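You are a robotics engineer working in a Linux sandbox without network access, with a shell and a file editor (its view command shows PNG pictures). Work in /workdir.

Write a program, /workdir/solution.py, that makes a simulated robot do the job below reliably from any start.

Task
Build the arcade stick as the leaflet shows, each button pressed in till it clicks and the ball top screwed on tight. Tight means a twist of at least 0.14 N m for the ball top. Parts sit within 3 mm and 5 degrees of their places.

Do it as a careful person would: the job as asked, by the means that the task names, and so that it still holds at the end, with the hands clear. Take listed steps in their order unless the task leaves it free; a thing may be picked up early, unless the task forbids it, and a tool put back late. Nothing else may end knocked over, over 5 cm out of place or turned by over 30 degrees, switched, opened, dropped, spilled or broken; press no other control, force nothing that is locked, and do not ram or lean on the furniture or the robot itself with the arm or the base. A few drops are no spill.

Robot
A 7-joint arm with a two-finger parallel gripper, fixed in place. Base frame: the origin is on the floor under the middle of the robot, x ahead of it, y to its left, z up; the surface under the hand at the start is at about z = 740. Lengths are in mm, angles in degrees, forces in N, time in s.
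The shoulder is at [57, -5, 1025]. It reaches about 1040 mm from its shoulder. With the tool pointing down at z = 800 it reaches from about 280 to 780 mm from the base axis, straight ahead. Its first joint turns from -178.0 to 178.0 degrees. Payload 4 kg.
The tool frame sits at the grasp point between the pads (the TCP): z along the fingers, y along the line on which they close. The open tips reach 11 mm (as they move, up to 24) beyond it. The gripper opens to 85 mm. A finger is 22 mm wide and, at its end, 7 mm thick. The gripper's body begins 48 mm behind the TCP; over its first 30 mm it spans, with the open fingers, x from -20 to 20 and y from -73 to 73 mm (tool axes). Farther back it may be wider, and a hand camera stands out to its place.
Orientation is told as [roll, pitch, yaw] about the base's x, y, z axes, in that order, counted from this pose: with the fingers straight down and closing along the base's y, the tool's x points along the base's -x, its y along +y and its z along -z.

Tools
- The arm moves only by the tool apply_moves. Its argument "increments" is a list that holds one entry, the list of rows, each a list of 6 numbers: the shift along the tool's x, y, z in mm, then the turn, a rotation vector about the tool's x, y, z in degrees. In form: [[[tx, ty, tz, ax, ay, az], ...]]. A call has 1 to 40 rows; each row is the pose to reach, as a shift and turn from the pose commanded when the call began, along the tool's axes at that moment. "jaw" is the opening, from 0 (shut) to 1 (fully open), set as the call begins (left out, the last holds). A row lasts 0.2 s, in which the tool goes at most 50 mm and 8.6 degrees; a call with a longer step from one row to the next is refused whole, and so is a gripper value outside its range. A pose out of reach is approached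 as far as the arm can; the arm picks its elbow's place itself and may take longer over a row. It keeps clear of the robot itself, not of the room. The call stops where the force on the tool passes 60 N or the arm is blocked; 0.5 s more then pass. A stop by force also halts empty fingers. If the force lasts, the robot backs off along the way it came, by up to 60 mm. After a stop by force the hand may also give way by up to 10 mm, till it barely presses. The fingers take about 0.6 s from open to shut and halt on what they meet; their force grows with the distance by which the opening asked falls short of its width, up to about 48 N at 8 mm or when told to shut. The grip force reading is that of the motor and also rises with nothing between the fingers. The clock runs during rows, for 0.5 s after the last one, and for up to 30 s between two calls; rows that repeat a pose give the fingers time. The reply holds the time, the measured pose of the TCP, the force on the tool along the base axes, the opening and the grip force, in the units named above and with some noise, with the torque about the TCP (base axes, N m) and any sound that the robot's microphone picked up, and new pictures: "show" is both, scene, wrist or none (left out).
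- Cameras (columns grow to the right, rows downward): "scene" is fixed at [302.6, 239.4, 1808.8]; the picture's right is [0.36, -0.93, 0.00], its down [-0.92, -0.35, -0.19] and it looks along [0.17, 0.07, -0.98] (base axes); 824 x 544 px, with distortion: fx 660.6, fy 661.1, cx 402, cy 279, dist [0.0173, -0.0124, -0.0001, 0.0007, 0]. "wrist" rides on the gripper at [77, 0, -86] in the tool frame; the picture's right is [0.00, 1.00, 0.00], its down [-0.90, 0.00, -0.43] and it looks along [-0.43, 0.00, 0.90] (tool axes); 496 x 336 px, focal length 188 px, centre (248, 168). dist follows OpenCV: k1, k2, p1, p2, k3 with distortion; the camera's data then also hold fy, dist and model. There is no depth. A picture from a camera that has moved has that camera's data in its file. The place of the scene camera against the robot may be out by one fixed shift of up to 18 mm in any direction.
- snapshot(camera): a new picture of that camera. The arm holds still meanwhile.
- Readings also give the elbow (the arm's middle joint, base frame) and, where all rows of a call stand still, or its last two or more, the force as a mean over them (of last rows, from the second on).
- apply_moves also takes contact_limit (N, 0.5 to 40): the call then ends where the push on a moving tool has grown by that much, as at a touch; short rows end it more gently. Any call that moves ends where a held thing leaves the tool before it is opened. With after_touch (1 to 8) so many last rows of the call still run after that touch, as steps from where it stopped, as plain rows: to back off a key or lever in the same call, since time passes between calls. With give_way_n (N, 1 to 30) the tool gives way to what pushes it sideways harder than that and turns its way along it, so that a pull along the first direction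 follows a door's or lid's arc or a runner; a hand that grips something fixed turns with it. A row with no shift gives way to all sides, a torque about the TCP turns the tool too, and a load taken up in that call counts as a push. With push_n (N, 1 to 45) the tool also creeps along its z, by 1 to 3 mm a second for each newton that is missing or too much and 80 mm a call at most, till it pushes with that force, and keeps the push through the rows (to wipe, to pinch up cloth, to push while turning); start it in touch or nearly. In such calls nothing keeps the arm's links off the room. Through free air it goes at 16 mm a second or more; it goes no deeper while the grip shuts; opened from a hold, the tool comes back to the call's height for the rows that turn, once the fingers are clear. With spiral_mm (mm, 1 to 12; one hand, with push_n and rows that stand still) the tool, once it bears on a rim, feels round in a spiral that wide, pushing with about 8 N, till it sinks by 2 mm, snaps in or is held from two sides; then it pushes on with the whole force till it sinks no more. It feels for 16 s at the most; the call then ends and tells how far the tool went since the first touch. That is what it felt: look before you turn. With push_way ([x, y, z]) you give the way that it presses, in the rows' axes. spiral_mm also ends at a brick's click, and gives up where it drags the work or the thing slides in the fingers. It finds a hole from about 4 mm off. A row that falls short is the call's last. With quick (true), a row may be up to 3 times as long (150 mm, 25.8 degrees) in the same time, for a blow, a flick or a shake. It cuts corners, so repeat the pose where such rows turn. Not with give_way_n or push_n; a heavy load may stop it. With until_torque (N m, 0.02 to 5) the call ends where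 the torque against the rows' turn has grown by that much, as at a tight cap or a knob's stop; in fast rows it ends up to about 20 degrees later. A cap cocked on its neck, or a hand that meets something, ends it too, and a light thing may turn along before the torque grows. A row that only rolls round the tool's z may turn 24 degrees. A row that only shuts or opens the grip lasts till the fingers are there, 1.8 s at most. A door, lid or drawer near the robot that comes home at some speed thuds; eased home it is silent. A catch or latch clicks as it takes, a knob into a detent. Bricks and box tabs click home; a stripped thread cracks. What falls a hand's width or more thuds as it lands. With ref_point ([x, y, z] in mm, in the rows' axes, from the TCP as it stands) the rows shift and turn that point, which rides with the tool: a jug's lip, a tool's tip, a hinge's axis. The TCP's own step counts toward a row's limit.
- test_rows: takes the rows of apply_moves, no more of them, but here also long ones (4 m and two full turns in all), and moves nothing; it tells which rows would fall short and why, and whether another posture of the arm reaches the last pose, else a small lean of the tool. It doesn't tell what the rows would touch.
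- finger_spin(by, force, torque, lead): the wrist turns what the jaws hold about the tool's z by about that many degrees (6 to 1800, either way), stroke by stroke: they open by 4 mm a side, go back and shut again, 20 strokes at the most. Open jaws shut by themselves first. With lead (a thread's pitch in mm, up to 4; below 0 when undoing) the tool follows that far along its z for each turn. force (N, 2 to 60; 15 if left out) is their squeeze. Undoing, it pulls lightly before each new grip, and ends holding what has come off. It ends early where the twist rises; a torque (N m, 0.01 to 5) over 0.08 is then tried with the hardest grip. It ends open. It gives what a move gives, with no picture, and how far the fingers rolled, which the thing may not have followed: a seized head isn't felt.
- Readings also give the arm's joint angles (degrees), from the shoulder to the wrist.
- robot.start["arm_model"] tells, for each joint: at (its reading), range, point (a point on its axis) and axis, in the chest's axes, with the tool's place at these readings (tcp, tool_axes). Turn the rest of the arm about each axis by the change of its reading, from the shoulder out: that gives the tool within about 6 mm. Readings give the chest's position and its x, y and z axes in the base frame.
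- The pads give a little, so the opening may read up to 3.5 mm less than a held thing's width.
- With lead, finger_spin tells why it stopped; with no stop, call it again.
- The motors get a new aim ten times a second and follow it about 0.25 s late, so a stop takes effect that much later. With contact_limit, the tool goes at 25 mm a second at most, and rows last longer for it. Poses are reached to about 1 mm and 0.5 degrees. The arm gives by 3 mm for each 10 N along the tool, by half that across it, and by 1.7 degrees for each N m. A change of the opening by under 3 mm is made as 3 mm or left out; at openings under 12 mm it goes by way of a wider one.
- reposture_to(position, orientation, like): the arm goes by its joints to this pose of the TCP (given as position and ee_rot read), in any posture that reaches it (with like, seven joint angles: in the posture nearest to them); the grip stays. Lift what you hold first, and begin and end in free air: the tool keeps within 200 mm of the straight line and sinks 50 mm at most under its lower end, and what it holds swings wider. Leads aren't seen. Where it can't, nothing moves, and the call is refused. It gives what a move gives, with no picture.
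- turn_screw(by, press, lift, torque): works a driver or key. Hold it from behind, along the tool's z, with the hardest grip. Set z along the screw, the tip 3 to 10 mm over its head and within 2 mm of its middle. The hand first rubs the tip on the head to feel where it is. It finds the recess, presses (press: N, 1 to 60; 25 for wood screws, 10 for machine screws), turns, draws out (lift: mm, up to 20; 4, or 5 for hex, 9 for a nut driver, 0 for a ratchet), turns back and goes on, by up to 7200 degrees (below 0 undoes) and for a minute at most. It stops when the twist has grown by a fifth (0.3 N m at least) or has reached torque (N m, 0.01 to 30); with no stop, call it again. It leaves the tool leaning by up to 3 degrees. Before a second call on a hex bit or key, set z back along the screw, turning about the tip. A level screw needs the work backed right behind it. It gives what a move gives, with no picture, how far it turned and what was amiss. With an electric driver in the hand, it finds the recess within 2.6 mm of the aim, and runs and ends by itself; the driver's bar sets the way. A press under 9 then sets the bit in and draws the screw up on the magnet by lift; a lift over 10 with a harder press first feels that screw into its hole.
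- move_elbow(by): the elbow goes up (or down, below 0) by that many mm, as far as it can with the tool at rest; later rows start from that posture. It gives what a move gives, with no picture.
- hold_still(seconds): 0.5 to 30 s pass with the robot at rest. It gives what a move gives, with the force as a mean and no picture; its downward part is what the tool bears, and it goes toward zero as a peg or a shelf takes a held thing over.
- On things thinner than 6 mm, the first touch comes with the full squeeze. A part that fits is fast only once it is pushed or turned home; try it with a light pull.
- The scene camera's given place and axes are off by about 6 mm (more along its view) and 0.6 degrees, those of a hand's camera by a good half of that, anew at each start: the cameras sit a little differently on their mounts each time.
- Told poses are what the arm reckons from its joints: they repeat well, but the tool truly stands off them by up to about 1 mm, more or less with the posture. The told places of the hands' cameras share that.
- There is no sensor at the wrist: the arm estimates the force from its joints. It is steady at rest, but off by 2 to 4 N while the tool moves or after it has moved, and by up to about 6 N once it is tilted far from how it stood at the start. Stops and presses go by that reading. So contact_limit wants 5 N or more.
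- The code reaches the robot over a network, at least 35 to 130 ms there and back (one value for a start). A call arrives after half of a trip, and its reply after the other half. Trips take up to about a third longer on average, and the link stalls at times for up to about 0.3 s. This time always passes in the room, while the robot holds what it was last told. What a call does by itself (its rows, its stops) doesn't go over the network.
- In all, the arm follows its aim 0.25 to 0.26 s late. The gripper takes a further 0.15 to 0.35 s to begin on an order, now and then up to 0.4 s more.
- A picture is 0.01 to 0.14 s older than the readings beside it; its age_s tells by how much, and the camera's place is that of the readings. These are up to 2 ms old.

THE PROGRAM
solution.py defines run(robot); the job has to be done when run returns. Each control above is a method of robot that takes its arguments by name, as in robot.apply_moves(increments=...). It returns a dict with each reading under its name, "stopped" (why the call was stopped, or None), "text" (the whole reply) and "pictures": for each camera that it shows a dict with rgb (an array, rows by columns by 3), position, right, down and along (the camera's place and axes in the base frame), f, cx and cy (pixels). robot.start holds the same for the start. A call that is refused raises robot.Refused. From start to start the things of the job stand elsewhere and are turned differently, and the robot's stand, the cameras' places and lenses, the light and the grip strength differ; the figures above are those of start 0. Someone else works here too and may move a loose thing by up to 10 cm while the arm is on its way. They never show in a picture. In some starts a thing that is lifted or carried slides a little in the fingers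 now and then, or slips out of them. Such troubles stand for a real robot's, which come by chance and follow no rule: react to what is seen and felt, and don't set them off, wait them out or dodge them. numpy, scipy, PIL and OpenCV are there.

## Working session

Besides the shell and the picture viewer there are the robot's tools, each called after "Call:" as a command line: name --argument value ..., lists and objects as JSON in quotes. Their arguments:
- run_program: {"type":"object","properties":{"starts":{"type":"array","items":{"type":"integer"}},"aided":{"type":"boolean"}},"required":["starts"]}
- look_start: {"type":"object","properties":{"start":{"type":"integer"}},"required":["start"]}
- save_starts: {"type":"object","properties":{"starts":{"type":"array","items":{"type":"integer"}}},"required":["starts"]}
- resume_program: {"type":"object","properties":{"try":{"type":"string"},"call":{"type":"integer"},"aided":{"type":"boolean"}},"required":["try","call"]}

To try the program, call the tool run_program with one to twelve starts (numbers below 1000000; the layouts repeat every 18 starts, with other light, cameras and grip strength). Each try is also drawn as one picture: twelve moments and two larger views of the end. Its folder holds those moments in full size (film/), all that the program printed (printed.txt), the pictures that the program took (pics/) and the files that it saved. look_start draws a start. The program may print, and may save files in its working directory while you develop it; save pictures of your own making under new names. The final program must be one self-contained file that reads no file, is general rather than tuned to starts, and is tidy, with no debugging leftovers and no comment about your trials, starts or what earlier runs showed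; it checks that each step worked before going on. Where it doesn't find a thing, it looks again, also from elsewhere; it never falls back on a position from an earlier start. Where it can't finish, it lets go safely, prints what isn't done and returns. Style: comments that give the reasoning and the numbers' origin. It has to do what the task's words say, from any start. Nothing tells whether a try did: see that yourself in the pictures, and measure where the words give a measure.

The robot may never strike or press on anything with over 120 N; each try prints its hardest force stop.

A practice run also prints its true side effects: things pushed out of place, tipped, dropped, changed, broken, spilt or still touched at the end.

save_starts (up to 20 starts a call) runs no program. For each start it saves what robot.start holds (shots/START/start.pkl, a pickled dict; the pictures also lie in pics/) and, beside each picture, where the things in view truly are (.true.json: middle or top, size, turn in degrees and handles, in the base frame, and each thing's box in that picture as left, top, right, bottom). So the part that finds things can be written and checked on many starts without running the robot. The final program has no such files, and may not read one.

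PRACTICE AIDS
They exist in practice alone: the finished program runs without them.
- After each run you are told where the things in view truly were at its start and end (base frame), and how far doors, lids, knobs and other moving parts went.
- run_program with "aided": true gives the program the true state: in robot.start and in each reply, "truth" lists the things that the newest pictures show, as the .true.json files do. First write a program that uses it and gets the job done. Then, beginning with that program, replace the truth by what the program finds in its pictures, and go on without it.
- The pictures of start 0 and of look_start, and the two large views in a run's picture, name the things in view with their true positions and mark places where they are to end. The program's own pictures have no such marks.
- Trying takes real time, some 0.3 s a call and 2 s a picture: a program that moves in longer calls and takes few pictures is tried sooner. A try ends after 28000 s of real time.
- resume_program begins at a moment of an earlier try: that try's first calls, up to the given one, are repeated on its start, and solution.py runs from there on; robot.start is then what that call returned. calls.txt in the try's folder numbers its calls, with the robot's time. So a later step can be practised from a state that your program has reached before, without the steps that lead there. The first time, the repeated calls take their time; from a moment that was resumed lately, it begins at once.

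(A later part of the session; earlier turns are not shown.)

Call:
run_program --starts '[1048,1049,1050,1051,1052,1053,1054,1055,1056,1057,1058,1059]'

```text
start 1048: the program ran to its end; ended at 757 s after 260 calls; force stops 0; side effects: none; picture: runs/049_start1048/film.png
truly, at the start (base frame, mm): arcade stick case middle [502.0, 389.0, 784.0], turned -45.0 degrees; shaft sleeve middle [140.0, 570.0, 753.0], turned 105.0 degrees; dust washer middle [318.0, 615.0, 762.0], turned -45.0 degrees; red button middle [598.0, 187.0, 752.0], turned -36.0 degrees; yellow button middle [668.0, 237.0, 752.0], turned -28.0 degrees; green button middle [819.0, 186.0, 752.0], turned 74.0 degrees; blue button middle [358.0, 328.0, 752.0], turned -163.0 degrees; green button middle [796.0, 125.0, 752.0], turned -147.0 degrees; blue button middle [601.0, 77.0, 752.0], turned 134.0 degrees; red button middle [753.0, 33.0, 752.0], turned -127.0 degrees; yellow button middle [680.0, 136.0, 752.0], turned 8.0 degrees; white button middle [638.0, 483.0, 752.0], turned 45.0 degrees; white button middle [442.0, 624.0, 752.0], turned -81.0 degrees; white button middle [198.0, 593.0, 752.0], turned -144.0 degrees; ball top middle [314.0, 535.0, 757.0], turned -48.0 degrees
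truly, at the end (base frame, mm): arcade stick case middle [502.0, 388.0, 784.0], turned -45.0 degrees; shaft sleeve middle [428.0, 444.0, 805.0], turned 76.0 degrees; dust washer middle [429.0, 444.0, 793.0], turned -67.0 degrees; red button middle [496.0, 400.0, 787.0], turned -4.0 degrees; yellow button middle [532.0, 384.0, 787.0], turned -42.0 degrees; green button middle [559.0, 357.0, 787.0], turned 46.0 degrees; blue button middle [582.0, 326.0, 787.0], turned 128.0 degrees; green button middle [466.0, 370.0, 787.0], turned -110.0 degrees; blue button middle [502.0, 354.0, 787.0], turned 134.0 degrees; red button middle [529.0, 327.0, 787.0], turned -23.0 degrees; yellow button middle [552.0, 296.0, 787.0], turned 85.0 degrees; white button middle [570.0, 422.0, 787.0], turned 50.0 degrees; white button middle [597.0, 395.0, 787.0], turned -152.0 degrees; white button middle [624.0, 369.0, 787.0], turned 124.0 degrees; ball top middle [428.0, 444.0, 836.0], turned -66.0 degrees; leaflet middle [711.0, 623.0, 873.0], turned -42.0 degrees
button 9 (blue): the blue part is no longer where it was
The arcade stick is built.

start 1049: the program ran to its end; ended at 833 s after 274 calls; force stops 0; side effects: none; picture: runs/049_start1049/film.png
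truly, at the start (base frame, mm): arcade stick case middle [409.0, 369.0, 784.0], turned 139.0 degrees; shaft sleeve middle [296.0, 701.0, 753.0], turned 143.0 degrees; dust washer middle [283.0, 651.0, 762.0], turned -45.0 degrees; red button middle [669.0, 199.0, 752.0], turned 134.0 degrees; yellow button middle [616.0, 411.0, 752.0], turned -91.0 degrees; green button middle [538.0, 516.0, 752.0], turned 60.0 degrees; blue button middle [790.0, 363.0, 752.0], turned 160.0 degrees; green button middle [857.0, 192.0, 752.0], turned -80.0 degrees; blue button middle [592.0, 238.0, 752.0], turned 66.0 degrees; red button middle [555.0, 185.0, 752.0], turned 116.0 degrees; yellow button middle [615.0, 158.0, 752.0], turned 153.0 degrees; white button middle [268.0, 826.0, 752.0], turned 126.0 degrees; white button middle [156.0, 640.0, 752.0], turned -60.0 degrees; white button middle [197.0, 583.0, 752.0], turned 166.0 degrees; ball top middle [291.0, 556.0, 757.0], turned -46.0 degrees
truly, at the end (base frame, mm): arcade stick case middle [409.0, 370.0, 784.0], turned 139.0 degrees; dust washer middle [485.0, 318.0, 793.0], turned -85.0 degrees; red button middle [377.0, 429.0, 787.0], turned 118.0 degrees; yellow button middle [378.0, 373.0, 787.0], turned -121.0 degrees; green button middle [350.0, 398.0, 787.0], turned 131.0 degrees; blue button middle [406.0, 404.0, 787.0], turned 149.0 degrees; green button middle [443.0, 390.0, 787.0], turned -19.0 degrees; blue button middle [325.0, 427.0, 787.0], turned 148.0 degrees; red button middle [415.0, 359.0, 787.0], turned 141.0 degrees; yellow button middle [353.0, 459.0, 787.0], turned -136.0 degrees; white button middle [285.0, 382.0, 787.0], turned -156.0 degrees; white button middle [314.0, 357.0, 787.0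], turned -36.0 degrees; white button middle [342.0, 332.0, 787.0], turned 136.0 degrees; ball top middle [486.0, 318.0, 836.0], turned -38.0 degrees; peg block middle [283.0, 651.0, 752.0], turned -45.0 degrees
The arcade stick is built.

start 1050: the program ran to its end; ended at 930 s after 327 calls; force stops 0; side effects: none; picture: runs/049_start1050/film.png
truly, at the start (base frame, mm): arcade stick case middle [546.0, 337.0, 784.0], turned 31.0 degrees; shaft sleeve middle [171.0, 512.0, 753.0], turned 98.0 degrees; dust washer middle [352.0, 539.0, 762.0], turned -51.0 degrees; red button middle [788.0, 336.0, 752.0], turned -27.0 degrees; yellow button middle [741.0, 195.0, 752.0], turned 128.0 degrees; green button middle [822.0, 220.0, 752.0], turned 70.0 degrees; blue button middle [704.0, 105.0, 752.0], turned -56.0 degrees; green button middle [555.0, 91.0, 752.0], turned 124.0 degrees; blue button middle [773.0, 140.0, 752.0], turned -41.0 degrees; red button middle [625.0, 144.0, 752.0], turned 83.0 degrees; yellow button middle [763.0, 59.0, 752.0], turned 72.0 degrees; white button middle [392.0, 656.0, 752.0], turned -70.0 degrees; white button middle [535.0, 572.0, 752.0], turned -74.0 degrees; white button middle [251.0, 423.0, 752.0], turned 16.0 degrees; ball top middle [196.0, 565.0, 757.0], turned -143.0 degrees; peg block middle [352.0, 539.0, 752.0], turned -51.0 degrees
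truly, at the end (base frame, mm): arcade stick case middle [546.0, 337.0, 784.0], turned 31.0 degrees; shaft sleeve middle [473.0, 280.0, 805.0], turned 50.0 degrees; dust washer middle [473.0, 280.0, 793.0], turned -79.0 degrees; red button middle [612.0, 348.0, 787.0], turned 11.0 degrees; yellow button middle [558.0, 365.0, 787.0], turned 143.0 degrees; green button middle [555.0, 298.0, 787.0], turned 129.0 degrees; blue button middle [627.0, 399.0, 787.0], turned -33.0 degrees; green button middle [591.0, 385.0, 787.0], turned 152.0 degrees; blue button middle [580.0, 329.0, 787.0], turned 82.0 degrees; red button middle [534.0, 334.0, 787.0], turned 99.0 degrees; yellow button middle [648.0, 363.0, 787.0], turned -127.0 degrees; white button middle [596.0, 450.0, 787.0], turned -88.0 degrees; white button middle [563.0, 431.0, 787.0], turned -67.0 degrees; white button middle [531.0, 411.0, 787.0], turned -4.0 degrees; ball top middle [473.0, 279.0, 836.0], turned 178.0 degrees; leaflet middle [782.0, 573.0, 873.0], turned -39.0 degrees
button 9 (blue): the part slipped out of the fingers
The arcade stick is built.

start 1051: the program ran to its end; ended at 819 s after 268 calls; force stops 0; side effects: none; picture: runs/049_start1051/film.png
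truly, at the start (base frame, mm): arcade stick case middle [396.0, 354.0, 784.0], turned -45.0 degrees; shaft sleeve middle [547.0, 393.0, 753.0], turned -120.0 degrees; dust washer middle [244.0, 643.0, 762.0], turned -49.0 degrees; red button middle [630.0, 202.0, 752.0], turned 74.0 degrees; yellow button middle [561.0, 90.0, 752.0], turned -5.0 degrees; green button middle [324.0, 195.0, 752.0], turned 130.0 degrees; blue button middle [457.0, 97.0, 752.0], turned 65.0 degrees; green button middle [220.0, 303.0, 752.0], turned 98.0 degrees; blue button middle [503.0, 186.0, 752.0], turned -137.0 degrees; red button middle [367.0, 146.0, 752.0], turned -29.0 degrees; yellow button middle [652.0, 389.0, 752.0], turned 106.0 degrees; white button middle [168.0, 462.0, 752.0], turned -53.0 degrees; white button middle [102.0, 450.0, 752.0], turned -12.0 degrees; white button middle [467.0, 564.0, 752.0], turned 139.0 degrees; ball top middle [46.0, 535.0, 757.0], turned 134.0 degrees
truly, at the end (base frame, mm): arcade stick case middle [395.0, 353.0, 784.0], turned -45.0 degrees; dust washer middle [322.0, 409.0, 793.0], turned -63.0 degrees; red button middle [423.0, 292.0, 787.0], turned 145.0 degrees; yellow button middle [446.0, 261.0, 787.0], turned 69.0 degrees; green button middle [453.0, 322.0, 787.0], turned 81.0 degrees; blue button middle [396.0, 319.0, 787.0], turned 59.0 degrees; green button middle [360.0, 335.0, 787.0], turned 91.0 degrees; blue button middle [476.0, 291.0, 787.0], turned -139.0 degrees; red button middle [390.0, 365.0, 787.0], turned -4.0 degrees; yellow button middle [426.0, 348.0, 787.0], turned 101.0 degrees; white button middle [491.0, 360.0, 787.0], turned -145.0 degrees; white button middle [518.0, 333.0, 787.0], turned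 -112.0 degrees; white button middle [464.0, 387.0, 787.0], turned 130.0 degrees; ball top middle [322.0, 410.0, 836.0], turned 105.0 degrees; leaflet middle [701.0, 549.0, 873.0], turned -47.0 degrees; peg block middle [244.0, 643.0, 752.0], turned -49.0 degrees
The arcade stick is built.

start 1052: the program ran to its end; ended at 792 s after 269 calls; force stops 0; side effects: none; picture: runs/049_start1052/film.png
truly, at the start (base frame, mm): arcade stick case middle [480.0, -80.0, 784.0], turned -90.0 degrees; shaft sleeve middle [596.0, 129.0, 753.0], turned 23.0 degrees; dust washer middle [473.0, 187.0, 762.0], turned -79.0 degrees; red button middle [556.0, -388.0, 752.0], turned -153.0 degrees; yellow button middle [394.0, -386.0, 752.0], turned -160.0 degrees; green button middle [330.0, -417.0, 752.0], turned 160.0 degrees; blue button middle [357.0, -502.0, 752.0], turned 114.0 degrees; green button middle [474.0, -295.0, 752.0], turned -71.0 degrees; blue button middle [482.0, -472.0, 752.0], turned 37.0 degrees; red button middle [624.0, -149.0, 752.0], turned -104.0 degrees; yellow button middle [335.0, -188.0, 752.0], turned 107.0 degrees; white button middle [649.0, -50.0, 752.0], turned -19.0 degrees; white button middle [688.0, 195.0, 752.0], turned -60.0 degrees; white button middle [351.0, 252.0, 752.0], turned 104.0 degrees; ball top middle [325.0, 137.0, 757.0], turned -101.0 degrees; peg block middle [473.0, 187.0, 752.0], turned -79.0 degrees
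truly, at the end (base frame, mm): arcade stick case middle [485.0, -116.0, 784.0], turned -91.0 degrees; shaft sleeve middle [475.0, -24.0, 805.0], turned 5.0 degrees; dust washer middle [476.0, -24.0, 793.0], turned -107.0 degrees; red button middle [489.0, -104.0, 787.0], turned -129.0 degrees; yellow button middle [452.0, -216.0, 787.0], turned -74.0 degrees; green button middle [447.0, -103.0, 787.0], turned -165.0 degrees; blue button middle [460.0, -140.0, 787.0], turned 129.0 degrees; green button middle [501.0, -179.0, 787.0], turned -47.0 degrees; blue button middle [494.0, -217.0, 787.0], turned 20.0 degrees; red button middle [459.0, -178.0, 787.0], turned -13.0 degrees; yellow button middle [502.0, -141.0, 787.0], turned 97.0 degrees; white button middle [556.0, -143.0, 787.0], turned -28.0 degrees; white button middle [555.0, -181.0, 787.0], turned -138.0 degrees; white button middle [554.0, -219.0, 787.0], turned 3.0 degrees; ball top middle [475.0, -24.0, 836.0], turned -128.0 degrees; leaflet middle [828.0, -133.0, 873.0], turned -98.0 degrees
The arcade stick is built.

start 1053: the program ran to its end; ended at 831 s after 300 calls; force stops 0; side effects: none; picture: runs/049_start1053/film.png
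truly, at the start (base frame, mm): arcade stick case middle [436.0, 380.0, 784.0], turned 53.0 degrees; shaft sleeve middle [208.0, 577.0, 753.0], turned -70.0 degrees; dust washer middle [212.0, 690.0, 762.0], turned -34.0 degrees; red button middle [611.0, 320.0, 752.0], turned 139.0 degrees; yellow button middle [722.0, 241.0, 752.0], turned 62.0 degrees; green button middle [637.0, 58.0, 752.0], turned -115.0 degrees; blue button middle [531.0, 159.0, 752.0], turned -48.0 degrees; green button middle [568.0, 215.0, 752.0], turned -59.0 degrees; blue button middle [473.0, 191.0, 752.0], turned -135.0 degrees; red button middle [644.0, 203.0, 752.0], turned 134.0 degrees; yellow button middle [584.0, 139.0, 752.0], turned 127.0 degrees; white button middle [368.0, 537.0, 752.0], turned -99.0 degrees; white button middle [84.0, 599.0, 752.0], turned 136.0 degrees; white button middle [435.0, 720.0, 752.0], turned 166.0 degrees; ball top middle [65.0, 671.0, 757.0], turned -130.0 degrees
truly, at the end (base frame, mm): arcade stick case middle [436.0, 380.0, 784.0], turned 53.0 degrees; shaft sleeve middle [390.0, 300.0, 805.0], turned -100.0 degrees; dust washer middle [390.0, 300.0, 793.0], turned -67.0 degrees; red button middle [426.0, 373.0, 787.0], turned 155.0 degrees; yellow button middle [521.0, 443.0, 787.0], turned 51.0 degrees; green button middle [459.0, 348.0, 787.0], turned 39.0 degrees; blue button middle [470.0, 386.0, 787.0], turned 39.0 degrees; green button middle [459.0, 441.0, 787.0], turned -28.0 degrees; blue button middle [487.0, 468.0, 787.0], turned -64.0 degrees; red button middle [493.0, 416.0, 787.0], turned 134.0 degrees; yellow button middle [437.0, 411.0, 787.0], turned 166.0 degrees; white button middle [393.0, 443.0, 787.0], turned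 -154.0 degrees; white button middle [439.0, 504.0, 787.0], turned 105.0 degrees; white button middle [416.0, 474.0, 787.0], turned 164.0 degrees; ball top middle [390.0, 299.0, 836.0], turned -172.0 degrees; leaflet middle [728.0, 598.0, 873.0], turned -37.0 degrees
button 8 (green): the part slipped out of the fingers
The arcade stick is built.

start 1054: the program ran to its end; ended at 795 s after 275 calls; force stops 0; side effects: none; picture: runs/049_start1054/film.png
truly, at the start (base frame, mm): arcade stick case middle [474.0, 456.0, 784.0], turned -166.0 degrees; shaft sleeve middle [145.0, 691.0, 753.0], turned 61.0 degrees; dust washer middle [369.0, 740.0, 762.0], turned -49.0 degrees; red button middle [862.0, 284.0, 752.0], turned -69.0 degrees; yellow button middle [771.0, 161.0, 752.0], turned 176.0 degrees; green button middle [769.0, 471.0, 752.0], turned 40.0 degrees; blue button middle [711.0, 76.0, 752.0], turned 46.0 degrees; green button middle [791.0, 363.0, 752.0], turned -5.0 degrees; blue button middle [571.0, 226.0, 752.0], turned 50.0 degrees; red button middle [652.0, 122.0, 752.0], turned 2.0 degrees; yellow button middle [685.0, 373.0, 752.0], turned -159.0 degrees; white button middle [248.0, 667.0, 752.0], turned 43.0 degrees; white button middle [162.0, 774.0, 752.0], turned -99.0 degrees; white button middle [314.0, 595.0, 752.0], turned 92.0 degrees; ball top middle [236.0, 518.0, 757.0], turned -163.0 degrees
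truly, at the end (base frame, mm): arcade stick case middle [475.0, 456.0, 784.0], turned -166.0 degrees; dust washer middle [561.0, 490.0, 793.0], turned -61.0 degrees; red button middle [408.0, 464.0, 787.0], turned -62.0 degrees; yellow button middle [369.0, 460.0, 787.0], turned 138.0 degrees; green button middle [418.0, 423.0, 787.0], turned 70.0 degrees; blue button middle [444.0, 473.0, 787.0], turned 97.0 degrees; green button middle [477.0, 496.0, 787.0], turned 19.0 degrees; blue button middle [380.0, 420.0, 787.0], turned 58.0 degrees; red button middle [487.0, 455.0, 787.0], turned 36.0 degrees; yellow button middle [455.0, 432.0, 787.0], turned -117.0 degrees; white button middle [431.0, 371.0, 787.0], turned 21.0 degrees; white button middle [394.0, 361.0, 787.0], turned -167.0 degrees; white button middle [468.0, 380.0, 787.0], turned 71.0 degrees; ball top middle [561.0, 490.0, 836.0], turned -164.0 degrees; peg block middle [369.0, 740.0, 752.0], turned -49.0 degrees; leaflet middle [753.0, 709.0, 873.0], turned -44.0 degrees
The arcade stick is built.

start 1055: the program ran to its end; ended at 823 s after 290 calls; force stops 0; side effects: none; picture: runs/049_start1055/film.png
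truly, at the start (base frame, mm): arcade stick case middle [360.0, 389.0, 784.0], turned -45.0 degrees; shaft sleeve middle [232.0, 518.0, 753.0], turned -111.0 degrees; dust washer middle [217.0, 685.0, 762.0], turned -6.0 degrees; red button middle [532.0, 192.0, 752.0], turned 74.0 degrees; yellow button middle [597.0, 315.0, 752.0], turned -82.0 degrees; green button middle [648.0, 11.0, 752.0], turned 164.0 degrees; blue button middle [691.0, 168.0, 752.0], turned -7.0 degrees; green button middle [472.0, 107.0, 752.0], turned 23.0 degrees; blue button middle [348.0, 187.0, 752.0], turned -20.0 degrees; red button middle [598.0, 59.0, 752.0], turned -6.0 degrees; yellow button middle [641.0, 243.0, 752.0], turned -164.0 degrees; white button middle [272.0, 255.0, 752.0], turned 83.0 degrees; white button middle [44.0, 657.0, 752.0], turned -52.0 degrees; white button middle [135.0, 560.0, 752.0], turned -175.0 degrees; ball top middle [129.0, 765.0, 756.0], turned 31.0 degrees
truly, at the end (base frame, mm): arcade stick case middle [360.0, 389.0, 784.0], turned -45.0 degrees; shaft sleeve middle [286.0, 446.0, 805.0], turned -178.0 degrees; dust washer middle [286.0, 446.0, 793.0], turned -22.0 degrees; red button middle [355.0, 400.0, 787.0], turned 111.0 degrees; yellow button middle [391.0, 384.0, 787.0], turned -113.0 degrees; green button middle [325.0, 371.0, 787.0], turned -137.0 degrees; blue button middle [361.0, 354.0, 787.0], turned -7.0 degrees; green button middle [418.0, 357.0, 787.0], turned -6.0 degrees; blue button middle [440.0, 326.0, 787.0], turned 42.0 degrees; red button middle [388.0, 328.0, 787.0], turned 109.0 degrees; yellow button middle [411.0, 297.0, 787.0], turned -108.0 degrees; white button middle [429.0, 422.0, 787.0], turned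 78.0 degrees; white button middle [483.0, 369.0, 787.0], turned -157.0 degrees; white button middle [456.0, 396.0, 787.0], turned 87.0 degrees; ball top middle [287.0, 445.0, 836.0], turned -30.0 degrees; leaflet middle [579.0, 583.0, 873.0], turned -42.0 degrees
The arcade stick is built.

start 1056: the program ran to its end; ended at 833 s after 290 calls; force stops 0; side effects: none; picture: runs/049_start1056/film.png
truly, at the start (base frame, mm): arcade stick case middle [496.0, 366.0, 784.0], turned -63.0 degrees; shaft sleeve middle [169.0, 622.0, 753.0], turned 143.0 degrees; dust washer middle [290.0, 606.0, 762.0], turned -30.0 degrees; red button middle [845.0, 191.0, 752.0], turned 149.0 degrees; yellow button middle [599.0, 155.0, 752.0], turned 43.0 degrees; green button middle [730.0, 247.0, 752.0], turned -149.0 degrees; blue button middle [862.0, 95.0, 752.0], turned 70.0 degrees; green button middle [648.0, 51.0, 752.0], turned -108.0 degrees; blue button middle [854.0, 301.0, 752.0], turned 40.0 degrees; red button middle [770.0, 140.0, 752.0], turned -94.0 degrees; yellow button middle [646.0, 200.0, 752.0], turned 136.0 degrees; white button middle [458.0, 771.0, 752.0], turned 0.0 degrees; white button middle [230.0, 736.0, 752.0], turned 48.0 degrees; white button middle [448.0, 621.0, 752.0], turned -100.0 degrees; ball top middle [396.0, 660.0, 757.0], turned 169.0 degrees
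truly, at the end (base frame, mm): arcade stick case middle [496.0, 366.0, 784.0], turned -63.0 degrees; dust washer middle [444.0, 443.0, 793.0], turned -54.0 degrees; red button middle [503.0, 299.0, 787.0], turned -165.0 degrees; yellow button middle [515.0, 262.0, 787.0], turned 96.0 degrees; green button middle [540.0, 318.0, 787.0], turned -84.0 degrees; blue button middle [486.0, 333.0, 787.0], turned 63.0 degrees; green button middle [456.0, 359.0, 787.0], turned -69.0 degrees; blue button middle [552.0, 281.0, 787.0], turned 59.0 degrees; red button middle [494.0, 378.0, 787.0], turned -64.0 degrees; yellow button middle [523.0, 352.0, 787.0], turned 103.0 degrees; white button middle [588.0, 343.0, 787.0], turned 89.0 degrees; white button middle [606.0, 309.0, 787.0], turned 51.0 degrees; white button middle [571.0, 376.0, 787.0], turned -110.0 degrees; ball top middle [443.0, 442.0, 836.0], turned 162.0 degrees; leaflet middle [733.0, 595.0, 873.0], turned -55.0 degrees; peg block middle [290.0, 606.0, 752.0], turned -30.0 degrees
The arcade stick is built.

start 1057: the program ran to its end; ended at 767 s after 266 calls; force stops 0; side effects: none; picture: runs/049_start1057/film.png
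truly, at the start (base frame, mm): arcade stick case middle [502.0, 460.0, 784.0], turned -45.0 degrees; shaft sleeve middle [177.0, 684.0, 753.0], turned -153.0 degrees; dust washer middle [314.0, 672.0, 762.0], turned -47.0 degrees; red button middle [678.0, 135.0, 752.0], turned -171.0 degrees; yellow button middle [612.0, 584.0, 752.0], turned 15.0 degrees; green button middle [490.0, 252.0, 752.0], turned 95.0 degrees; blue button middle [702.0, 71.0, 752.0], turned 49.0 degrees; green button middle [789.0, 315.0, 752.0], turned 146.0 degrees; blue button middle [670.0, 338.0, 752.0], turned 100.0 degrees; red button middle [574.0, 187.0, 752.0], turned 130.0 degrees; yellow button middle [662.0, 512.0, 752.0], turned -30.0 degrees; white button middle [543.0, 648.0, 752.0], turned -170.0 degrees; white button middle [422.0, 695.0, 752.0], turned 177.0 degrees; white button middle [304.0, 557.0, 752.0], turned 174.0 degrees; ball top middle [344.0, 757.0, 757.0], turned 127.0 degrees; peg block middle [314.0, 672.0, 752.0], turned -47.0 degrees
truly, at the end (base frame, mm): arcade stick case middle [502.0, 460.0, 784.0], turned -45.0 degrees; shaft sleeve middle [429.0, 516.0, 805.0], turned 179.0 degrees; dust washer middle [429.0, 516.0, 793.0], turned -56.0 degrees; red button middle [530.0, 398.0, 787.0], turned -87.0 degrees; yellow button middle [533.0, 455.0, 787.0], turned -18.0 degrees; green button middle [559.0, 428.0, 787.0], turned 42.0 degrees; blue button middle [582.0, 397.0, 787.0], turned 23.0 degrees; green button middle [467.0, 442.0, 787.0], turned 164.0 degrees; blue button middle [503.0, 425.0, 787.0], turned 115.0 degrees; red button middle [497.0, 471.0, 787.0], turned 155.0 degrees; yellow button middle [552.0, 367.0, 787.0], turned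 21.0 degrees; white button middle [571.0, 493.0, 787.0], turned 178.0 degrees; white button middle [598.0, 466.0, 787.0], turned 176.0 degrees; white button middle [625.0, 439.0, 787.0], turned 63.0 degrees; ball top middle [429.0, 517.0, 836.0], turned 143.0 degrees; peg block middle [314.0, 672.0, 752.0], turned -47.0 degrees
The arcade stick is built.

start 1058: the program ran to its end; ended at 833 s after 294 calls; force stops 0; side effects: none; picture: runs/049_start1058/film.png
truly, at the start (base frame, mm): arcade stick case middle [396.0, 424.0, 784.0], turned -45.0 degrees; shaft sleeve middle [107.0, 665.0, 753.0], turned 27.0 degrees; dust washer middle [235.0, 672.0, 762.0], turned -56.0 degrees; red button middle [464.0, 157.0, 752.0], turned -128.0 degrees; yellow button middle [284.0, 312.0, 752.0], turned 179.0 degrees; green button middle [728.0, 371.0, 752.0], turned -169.0 degrees; blue button middle [348.0, 256.0, 752.0], turned 109.0 degrees; green button middle [565.0, 292.0, 752.0], turned 58.0 degrees; blue button middle [669.0, 420.0, 752.0], turned -111.0 degrees; red button middle [702.0, 119.0, 752.0], turned 154.0 degrees; yellow button middle [632.0, 267.0, 752.0], turned -128.0 degrees; white button middle [153.0, 551.0, 752.0], turned 179.0 degrees; white button middle [233.0, 374.0, 752.0], turned 126.0 degrees; white button middle [135.0, 483.0, 752.0], turned 43.0 degrees; ball top middle [229.0, 841.0, 756.0], turned 128.0 degrees; peg block middle [235.0, 672.0, 752.0], turned -56.0 degrees
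truly, at the end (base frame, mm): arcade stick case middle [396.0, 424.0, 784.0], turned -45.0 degrees; shaft sleeve middle [323.0, 481.0, 805.0], turned -3.0 degrees; dust washer middle [323.0, 480.0, 793.0], turned -65.0 degrees; red button middle [390.0, 436.0, 787.0], turned -89.0 degrees; yellow button middle [426.0, 419.0, 787.0], turned 125.0 degrees; green button middle [453.0, 393.0, 787.0], turned -93.0 degrees; blue button middle [476.0, 361.0, 787.0], turned 165.0 degrees; green button middle [361.0, 406.0, 787.0], turned 104.0 degrees; blue button middle [397.0, 390.0, 787.0], turned -129.0 degrees; red button middle [423.0, 363.0, 787.0], turned -128.0 degrees; yellow button middle [446.0, 332.0, 787.0], turned -61.0 degrees; white button middle [518.0, 404.0, 787.0], turned 91.0 degrees; white button middle [464.0, 458.0, 787.0], turned 106.0 degrees; white button middle [491.0, 431.0, 787.0], turned 58.0 degrees; ball top middle [322.0, 481.0, 836.0], turned 33.0 degrees; peg block middle [235.0, 672.0, 752.0], turned -56.0 degrees
The arcade stick is built.

start 1059: the program ran to its end; ended at 790 s after 262 calls; force stops 0; side effects: none; picture: runs/049_start1059/film.png
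truly, at the start (base frame, mm): arcade stick case middle [537.0, 354.0, 784.0], turned -45.0 degrees; shaft sleeve middle [261.0, 463.0, 753.0], turned 74.0 degrees; dust washer middle [389.0, 586.0, 762.0], turned -48.0 degrees; red button middle [572.0, 100.0, 752.0], turned 102.0 degrees; yellow button middle [778.0, 229.0, 752.0], turned -118.0 degrees; green button middle [756.0, 109.0, 752.0], turned -132.0 degrees; blue button middle [590.0, 523.0, 752.0], turned 82.0 degrees; green button middle [669.0, 35.0, 752.0], turned 36.0 degrees; blue button middle [637.0, 138.0, 752.0], turned -1.0 degrees; red button middle [796.0, -17.0, 752.0], turned -54.0 degrees; yellow button middle [863.0, 74.0, 752.0], turned 53.0 degrees; white button middle [316.0, 512.0, 752.0], turned 137.0 degrees; white button middle [538.0, 617.0, 752.0], turned 119.0 degrees; white button middle [422.0, 716.0, 752.0], turned -57.0 degrees; ball top middle [232.0, 646.0, 757.0], turned 13.0 degrees
truly, at the end (base frame, mm): arcade stick case middle [537.0, 354.0, 784.0], turned -45.0 degrees; shaft sleeve middle [464.0, 410.0, 805.0], turned 49.0 degrees; dust washer middle [464.0, 410.0, 793.0], turned -63.0 degrees; red button middle [532.0, 365.0, 787.0], turned 127.0 degrees; yellow button middle [568.0, 349.0, 787.0], turned -126.0 degrees; green button middle [594.0, 322.0, 787.0], turned -162.0 degrees; blue button middle [617.0, 291.0, 787.0], turned 4.0 degrees; green button middle [502.0, 336.0, 787.0], turned 60.0 degrees; blue button middle [538.0, 319.0, 787.0], turned 2.0 degrees; red button middle [565.0, 292.0, 787.0], turned 38.0 degrees; yellow button middle [587.0, 261.0, 787.0], turned 33.0 degrees; white button middle [633.0, 360.0, 787.0], turned 58.0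 degrees; white button middle [606.0, 387.0, 787.0], turned 97.0 degrees; white button middle [659.0, 333.0, 787.0], turned -118.0 degrees; ball top middle [464.0, 411.0, 836.0], turned -17.0 degrees; peg block middle [389.0, 586.0, 752.0], turned -48.0 degrees
The arcade stick is built.
```

View /workdir/runs/049_start1052/film.png

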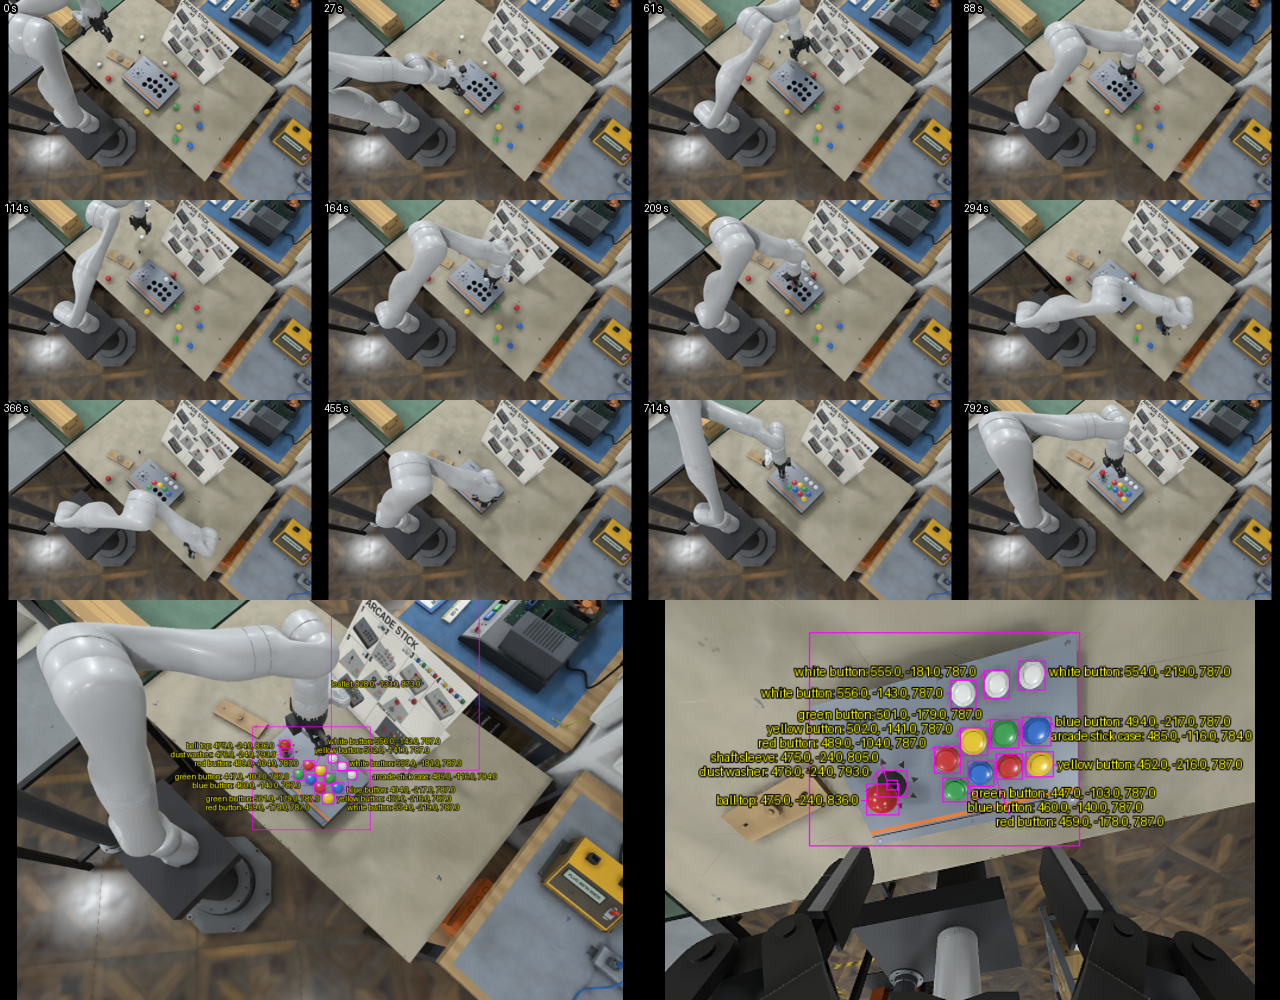

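```bash
cd /workdir && ls runs/049_start1049 runs/049_start1049/film && ls runs/049_start1049/pics | tail -12 && tail -30 runs/049_start1049/calls.txt | cut -c1-200
```

```text
runs/049_start1049:
calls.txt
film
film.png
pics
printed.txt
solution.py

runs/049_start1049/film:
00_0s.png
01_29s.png
02_64s.png
03_87s.png
04_133s.png
05_170s.png
06_244s.png
07_304s.png
08_425s.png
09_532s.png
10_758s.png
11_833s.png
298_wrist.json
298_wrist.png
299_wrist.json
299_wrist.png
302_wrist.json
302_wrist.png
307_wrist.json
307_wrist.png
321_wrist.json
321_wrist.png
323_wrist.json
323_wrist.png
245 581.0 s apply_moves
246 584.2 s apply_moves
247 586.1 s apply_moves
248 587.1 s apply_moves
249 588.6 s apply_moves
250 592.0 s apply_moves
251 596.4 s apply_moves
252 599.7 s apply_moves
253 603.0 s apply_moves
254 606.2 s apply_moves
255 608.0 s move_elbow
256 612.7 s apply_moves
257 613.5 s apply_moves
258 615.2 s apply_moves
259 618.2 s apply_moves
260 620.5 s apply_moves
261 622.0 s apply_moves
262 626.3 s apply_moves
263 628.0 s apply_moves
264 629.6 s apply_moves
265 631.0 s apply_moves
266 635.1 s apply_moves
267 696.8 s finger_spin
268 757.6 s finger_spin
269 812.9 s finger_spin
270 824.6 s finger_spin
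271 825.9 s apply_moves
272 830.2 s apply_moves
273 831.3 s apply_moves
274 833.3 s apply_moves
```

```bash
cd /workdir && cat > /tmp/endv.py <<'E'
import sys,glob,cv2,numpy as np
rows=[]
for r in sys.argv[1:]:
    fs=sorted(glob.glob(f'runs/{r}/pics/*_wrist.png'))
    ims=[cv2.imread(f) for f in fs[-2:]]
    ims[0]=cv2.resize(ims[0][40:208,124:372],(496,336))
    im=np.hstack(ims); cv2.putText(im,r,(5,20),0,0.7,(0,255,255),2); rows.append(im)
if len(rows)%2: rows.append(rows[0]*0)
m=np.vstack([np.hstack(rows[i:i+2]) for i in range(0,len(rows),2)])
cv2.imwrite('/tmp/m.png',m)
E
python /tmp/endv.py 049_start1049 049_start1051 049_start1054 049_start1056
```

```text
(no output)
```

View /tmp/m.png

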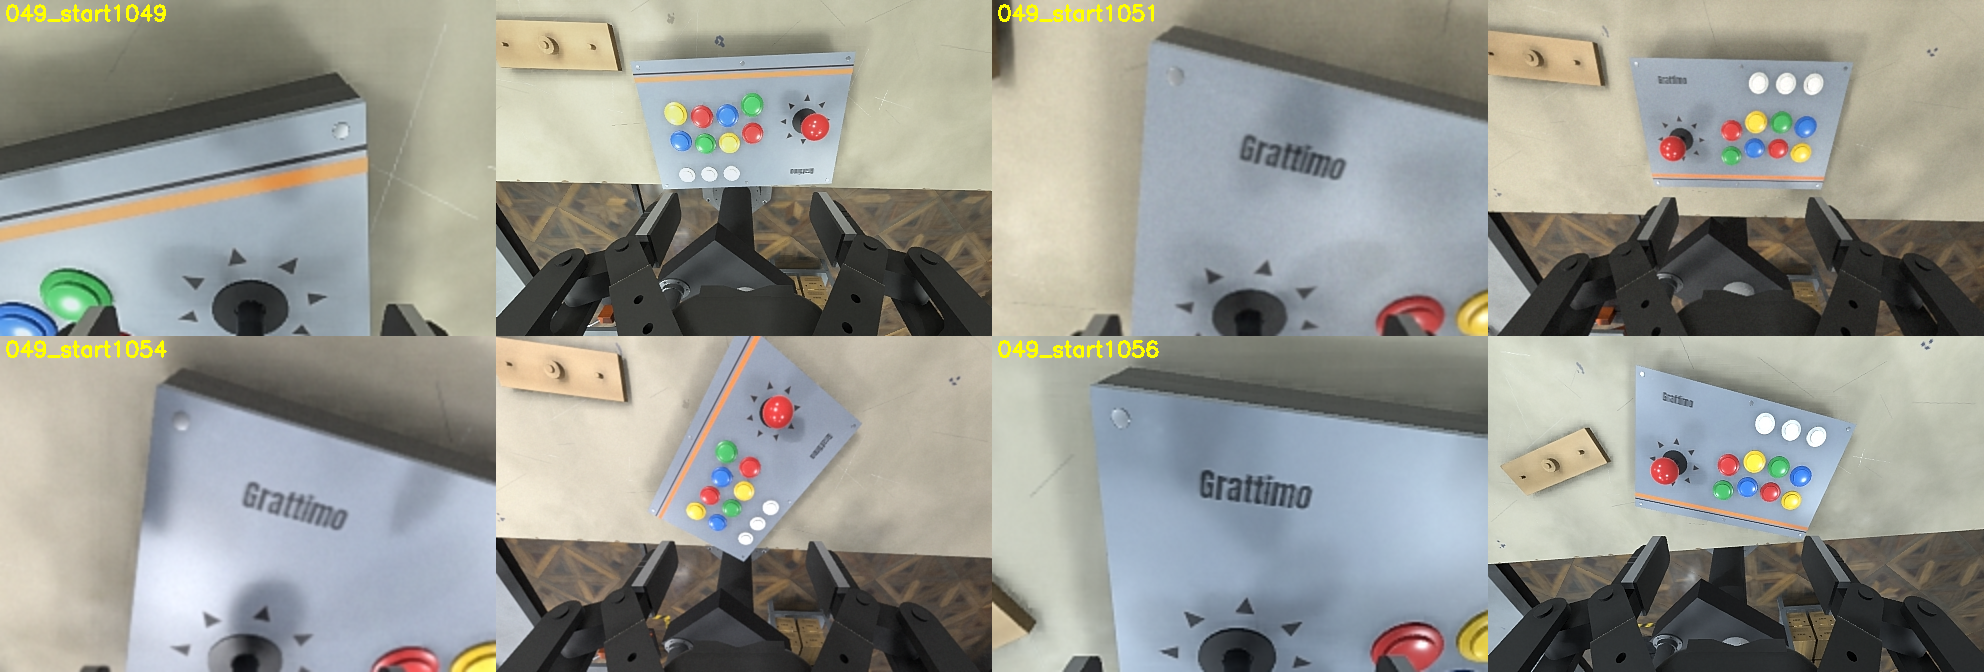

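```bash
cd /workdir && cat > /tmp/endv2.py <<'E'
import sys,glob,cv2,numpy as np
ims=[]
for r in sys.argv[1:]:
    fs=sorted(glob.glob(f'runs/{r}/pics/*_wrist.png'))
    im=cv2.resize(cv2.imread(fs[-2])[165:305,188:308],(240,280),interpolation=cv2.INTER_CUBIC)
    cv2.putText(im,r[-4:],(5,20),0,0.7,(0,255,255),2); ims.append(im)
while len(ims)%6 and len(ims)>6: ims.append(ims[0]*0)
cv2.imwrite('/tmp/m.png',np.vstack([np.hstack(ims[i:i+6]) for i in range(0,len(ims),6)]))
E
python /tmp/endv2.py 049_start1049 049_start1051 049_start1054 049_start1056
```

```text
(no output)
```

View /tmp/m.png

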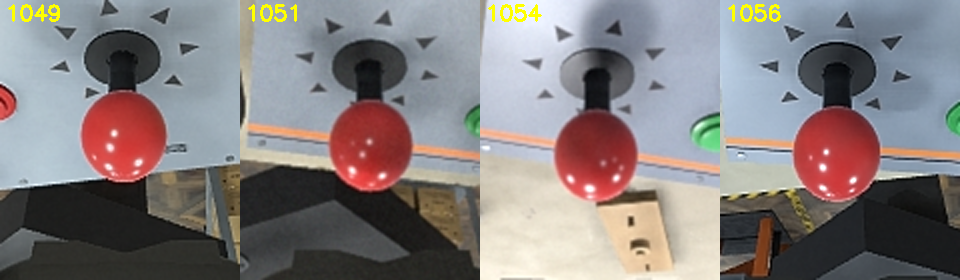

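```bash
cd /workdir && cat dev/drop3.py && for s in 248 250 252 253; do echo == $s; cat runs/048_start$s/printed.txt | cut -c1-160; done; grep -n "" runs/048_start250/log.txt | sed -n 1,5p | cut -c1-250; wc -l runs/048_start250/log.txt
```

```text
# only the washer and the sleeve, each dropped a few times soon after it is lifted
_line_up, RNG, DONE = Job.line_up, [], {}
def line_up(j, *a):
    if not RNG: RNG.append(np.random.default_rng(int(abs(j.robot.start['position'][0]) * 10 + abs(j.robot.start['position'][1]) * 1000 + j.robot.start['pictures']['wrist']['rgb'].sum() % 1000)))
    rng = RNG[0]; k = j.held.kind
    if DONE.get(k, 0) < dict(sleeve=1, washer=3)[k]:
        DONE[k] = DONE.get(k, 0) + 1
        for _ in range(30):
            w = j.world; far = place(w.case, SHAFT)
            spot = (w.block[:3] if w.block is not None else j.arm.at) + spin(rng.uniform(0, 360))[:, 0] * rng.uniform(10, 60)
            if DONE[k] == 3: spot = spot + (far - spot) * rng.uniform(.3, 1)
            spot[2] = w.floor(spot) + rng.uniform(45, 70)
            up = turn((0, rng.choice([-1, 1]) * rng.uniform(0, 30), 0)) @ j.held.axis
            poses = j.held.poses(spot, up); rng.shuffle(poses)
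            _, pose = j.best(poses[:8], j.body(j.arm.opening + 14), room=6)
            if pose is not None:
                j.travel(pose); j.arm.grip = None; j.arm.stay(4, opening=j.arm.opening + 14)
                raise Mishap(f'INJECTED drop, block {None if w.block is None else local(w.block, spot).round()}')
    return _line_up(j, *a)
Job.line_up = line_up
def build(j):
    j.attempt('the survey', j.survey)
    j.world.seek(['sleeve', 'washer', 'ball', 'white', *TINTS]); j.attempt('the sleeve', j.mount_sleeve)
    j.world.seek(['washer', 'ball', 'white', *TINTS]); j.attempt('the washer', j.mount_washer); j.undone = []
Job.build = build
== 248
16 the sleeve: INJECTED drop, block [22. 26. 49.]
23 the sleeve: the sleeve part is no longer where it was
78 the washer: INJECTED drop, block [13. 34. 46.]
92 the washer: the fingers missed the washer part
106 the washer: the fingers missed the washer part
123 the washer: the fingers missed the washer part
137 the washer: the fingers missed the washer part
151 the washer: the fingers missed the washer part
167 the washer: INJECTED drop, block [-23. -41.  45.]
185 the washer: INJECTED drop, block [-77.  16.  57.]
185 Stopped: the washer failed 8 times.
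190 Not done: the buttons, the sleeve, the washer, the ball top.
== 250
16 the sleeve: INJECTED drop, block [-35. -40.  36.]
98 the washer: INJECTED drop, block [-8. 28. 41.]
130 the washer: INJECTED drop, block [-12. -14.  42.]
145 the washer: the fingers missed the washer part
161 the washer: INJECTED drop, block [-121.   16.   37.]
175 the washer: the fingers missed the washer part
190 the washer: the fingers missed the washer part
212 The arcade stick is built.
== 252
24 the sleeve: INJECTED drop, block [-7. 55. 50.]
65 the washer: INJECTED drop, block [11.  2. 56.]
81 the washer: the fingers missed the washer part
157 the washer: no washer part is to be seen
185 the washer: no washer part is to be seen
216 the washer: no washer part is to be seen
246 the washer: no washer part is to be seen
275 the washer: no washer part is to be seen
302 the washer: no washer part is to be seen
302 Stopped: the washer failed 8 times.
305 Not done: the buttons, the sleeve, the washer, the ball top.
== 253
30 the sleeve: INJECTED drop, block [-14.  57.  39.]
54 the washer: INJECTED drop, block [-11. -14.  50.]
89 the washer: INJECTED drop, block [11.  8. 40.]
105 the washer: the fingers missed the washer part
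120 the washer: the fingers missed the washer part
134 the washer: the fingers missed the washer part
150 the washer: INJECTED drop, block [-224.  108.   95.]
174 the washer: no washer part is to be seen
200 the washer: no washer part is to be seen
200 Stopped: the washer failed 8 times.
202 Not done: the buttons, the sleeve, the washer, the ball top.
1:  1 8.8 survey/calibrate/reposture [345.1, 321.6, 1000.1] F [1.4, -0.3, 2.8] w 85.2 q [-6, 92, 2, 69, -2]  
2:  2 10.7 survey/calibrate/look_at/travel [372.5, 329.0, 941.5] F [-1.4, 0.6, 1.8] w 85.2 q [-5, 120, 4, 22, -4]  
3:  3 14.0 survey/calibrate/look_at/travel [429.8, 417.7, 877.1] F [-0.7, 0.0, 2.1] w 85.2 q [14, 77, -11, 62, -62]  
4:  4 16.9 survey/calibrate/look_at/travel [486.7, 386.9, 875.2] F [1.4, -1.6, 1.5] w 85.2 q [-1, 54, 1, 84, -1]  
5:  5 19.8 survey/calibrate/look_at/travel [507.2, 373.0, 877.4] F [-0.1, 0.4, 1.6] w 85.2 q [-18, 70, 14, 66, 61]  
306 runs/048_start250/log.txt
```

```bash
cd /workdir && sed -n '/^ 7[0-9] /,/^170 /p' runs/048_start248/log.txt | cut -c1-210 | head -130
```

```text
(no output)
```

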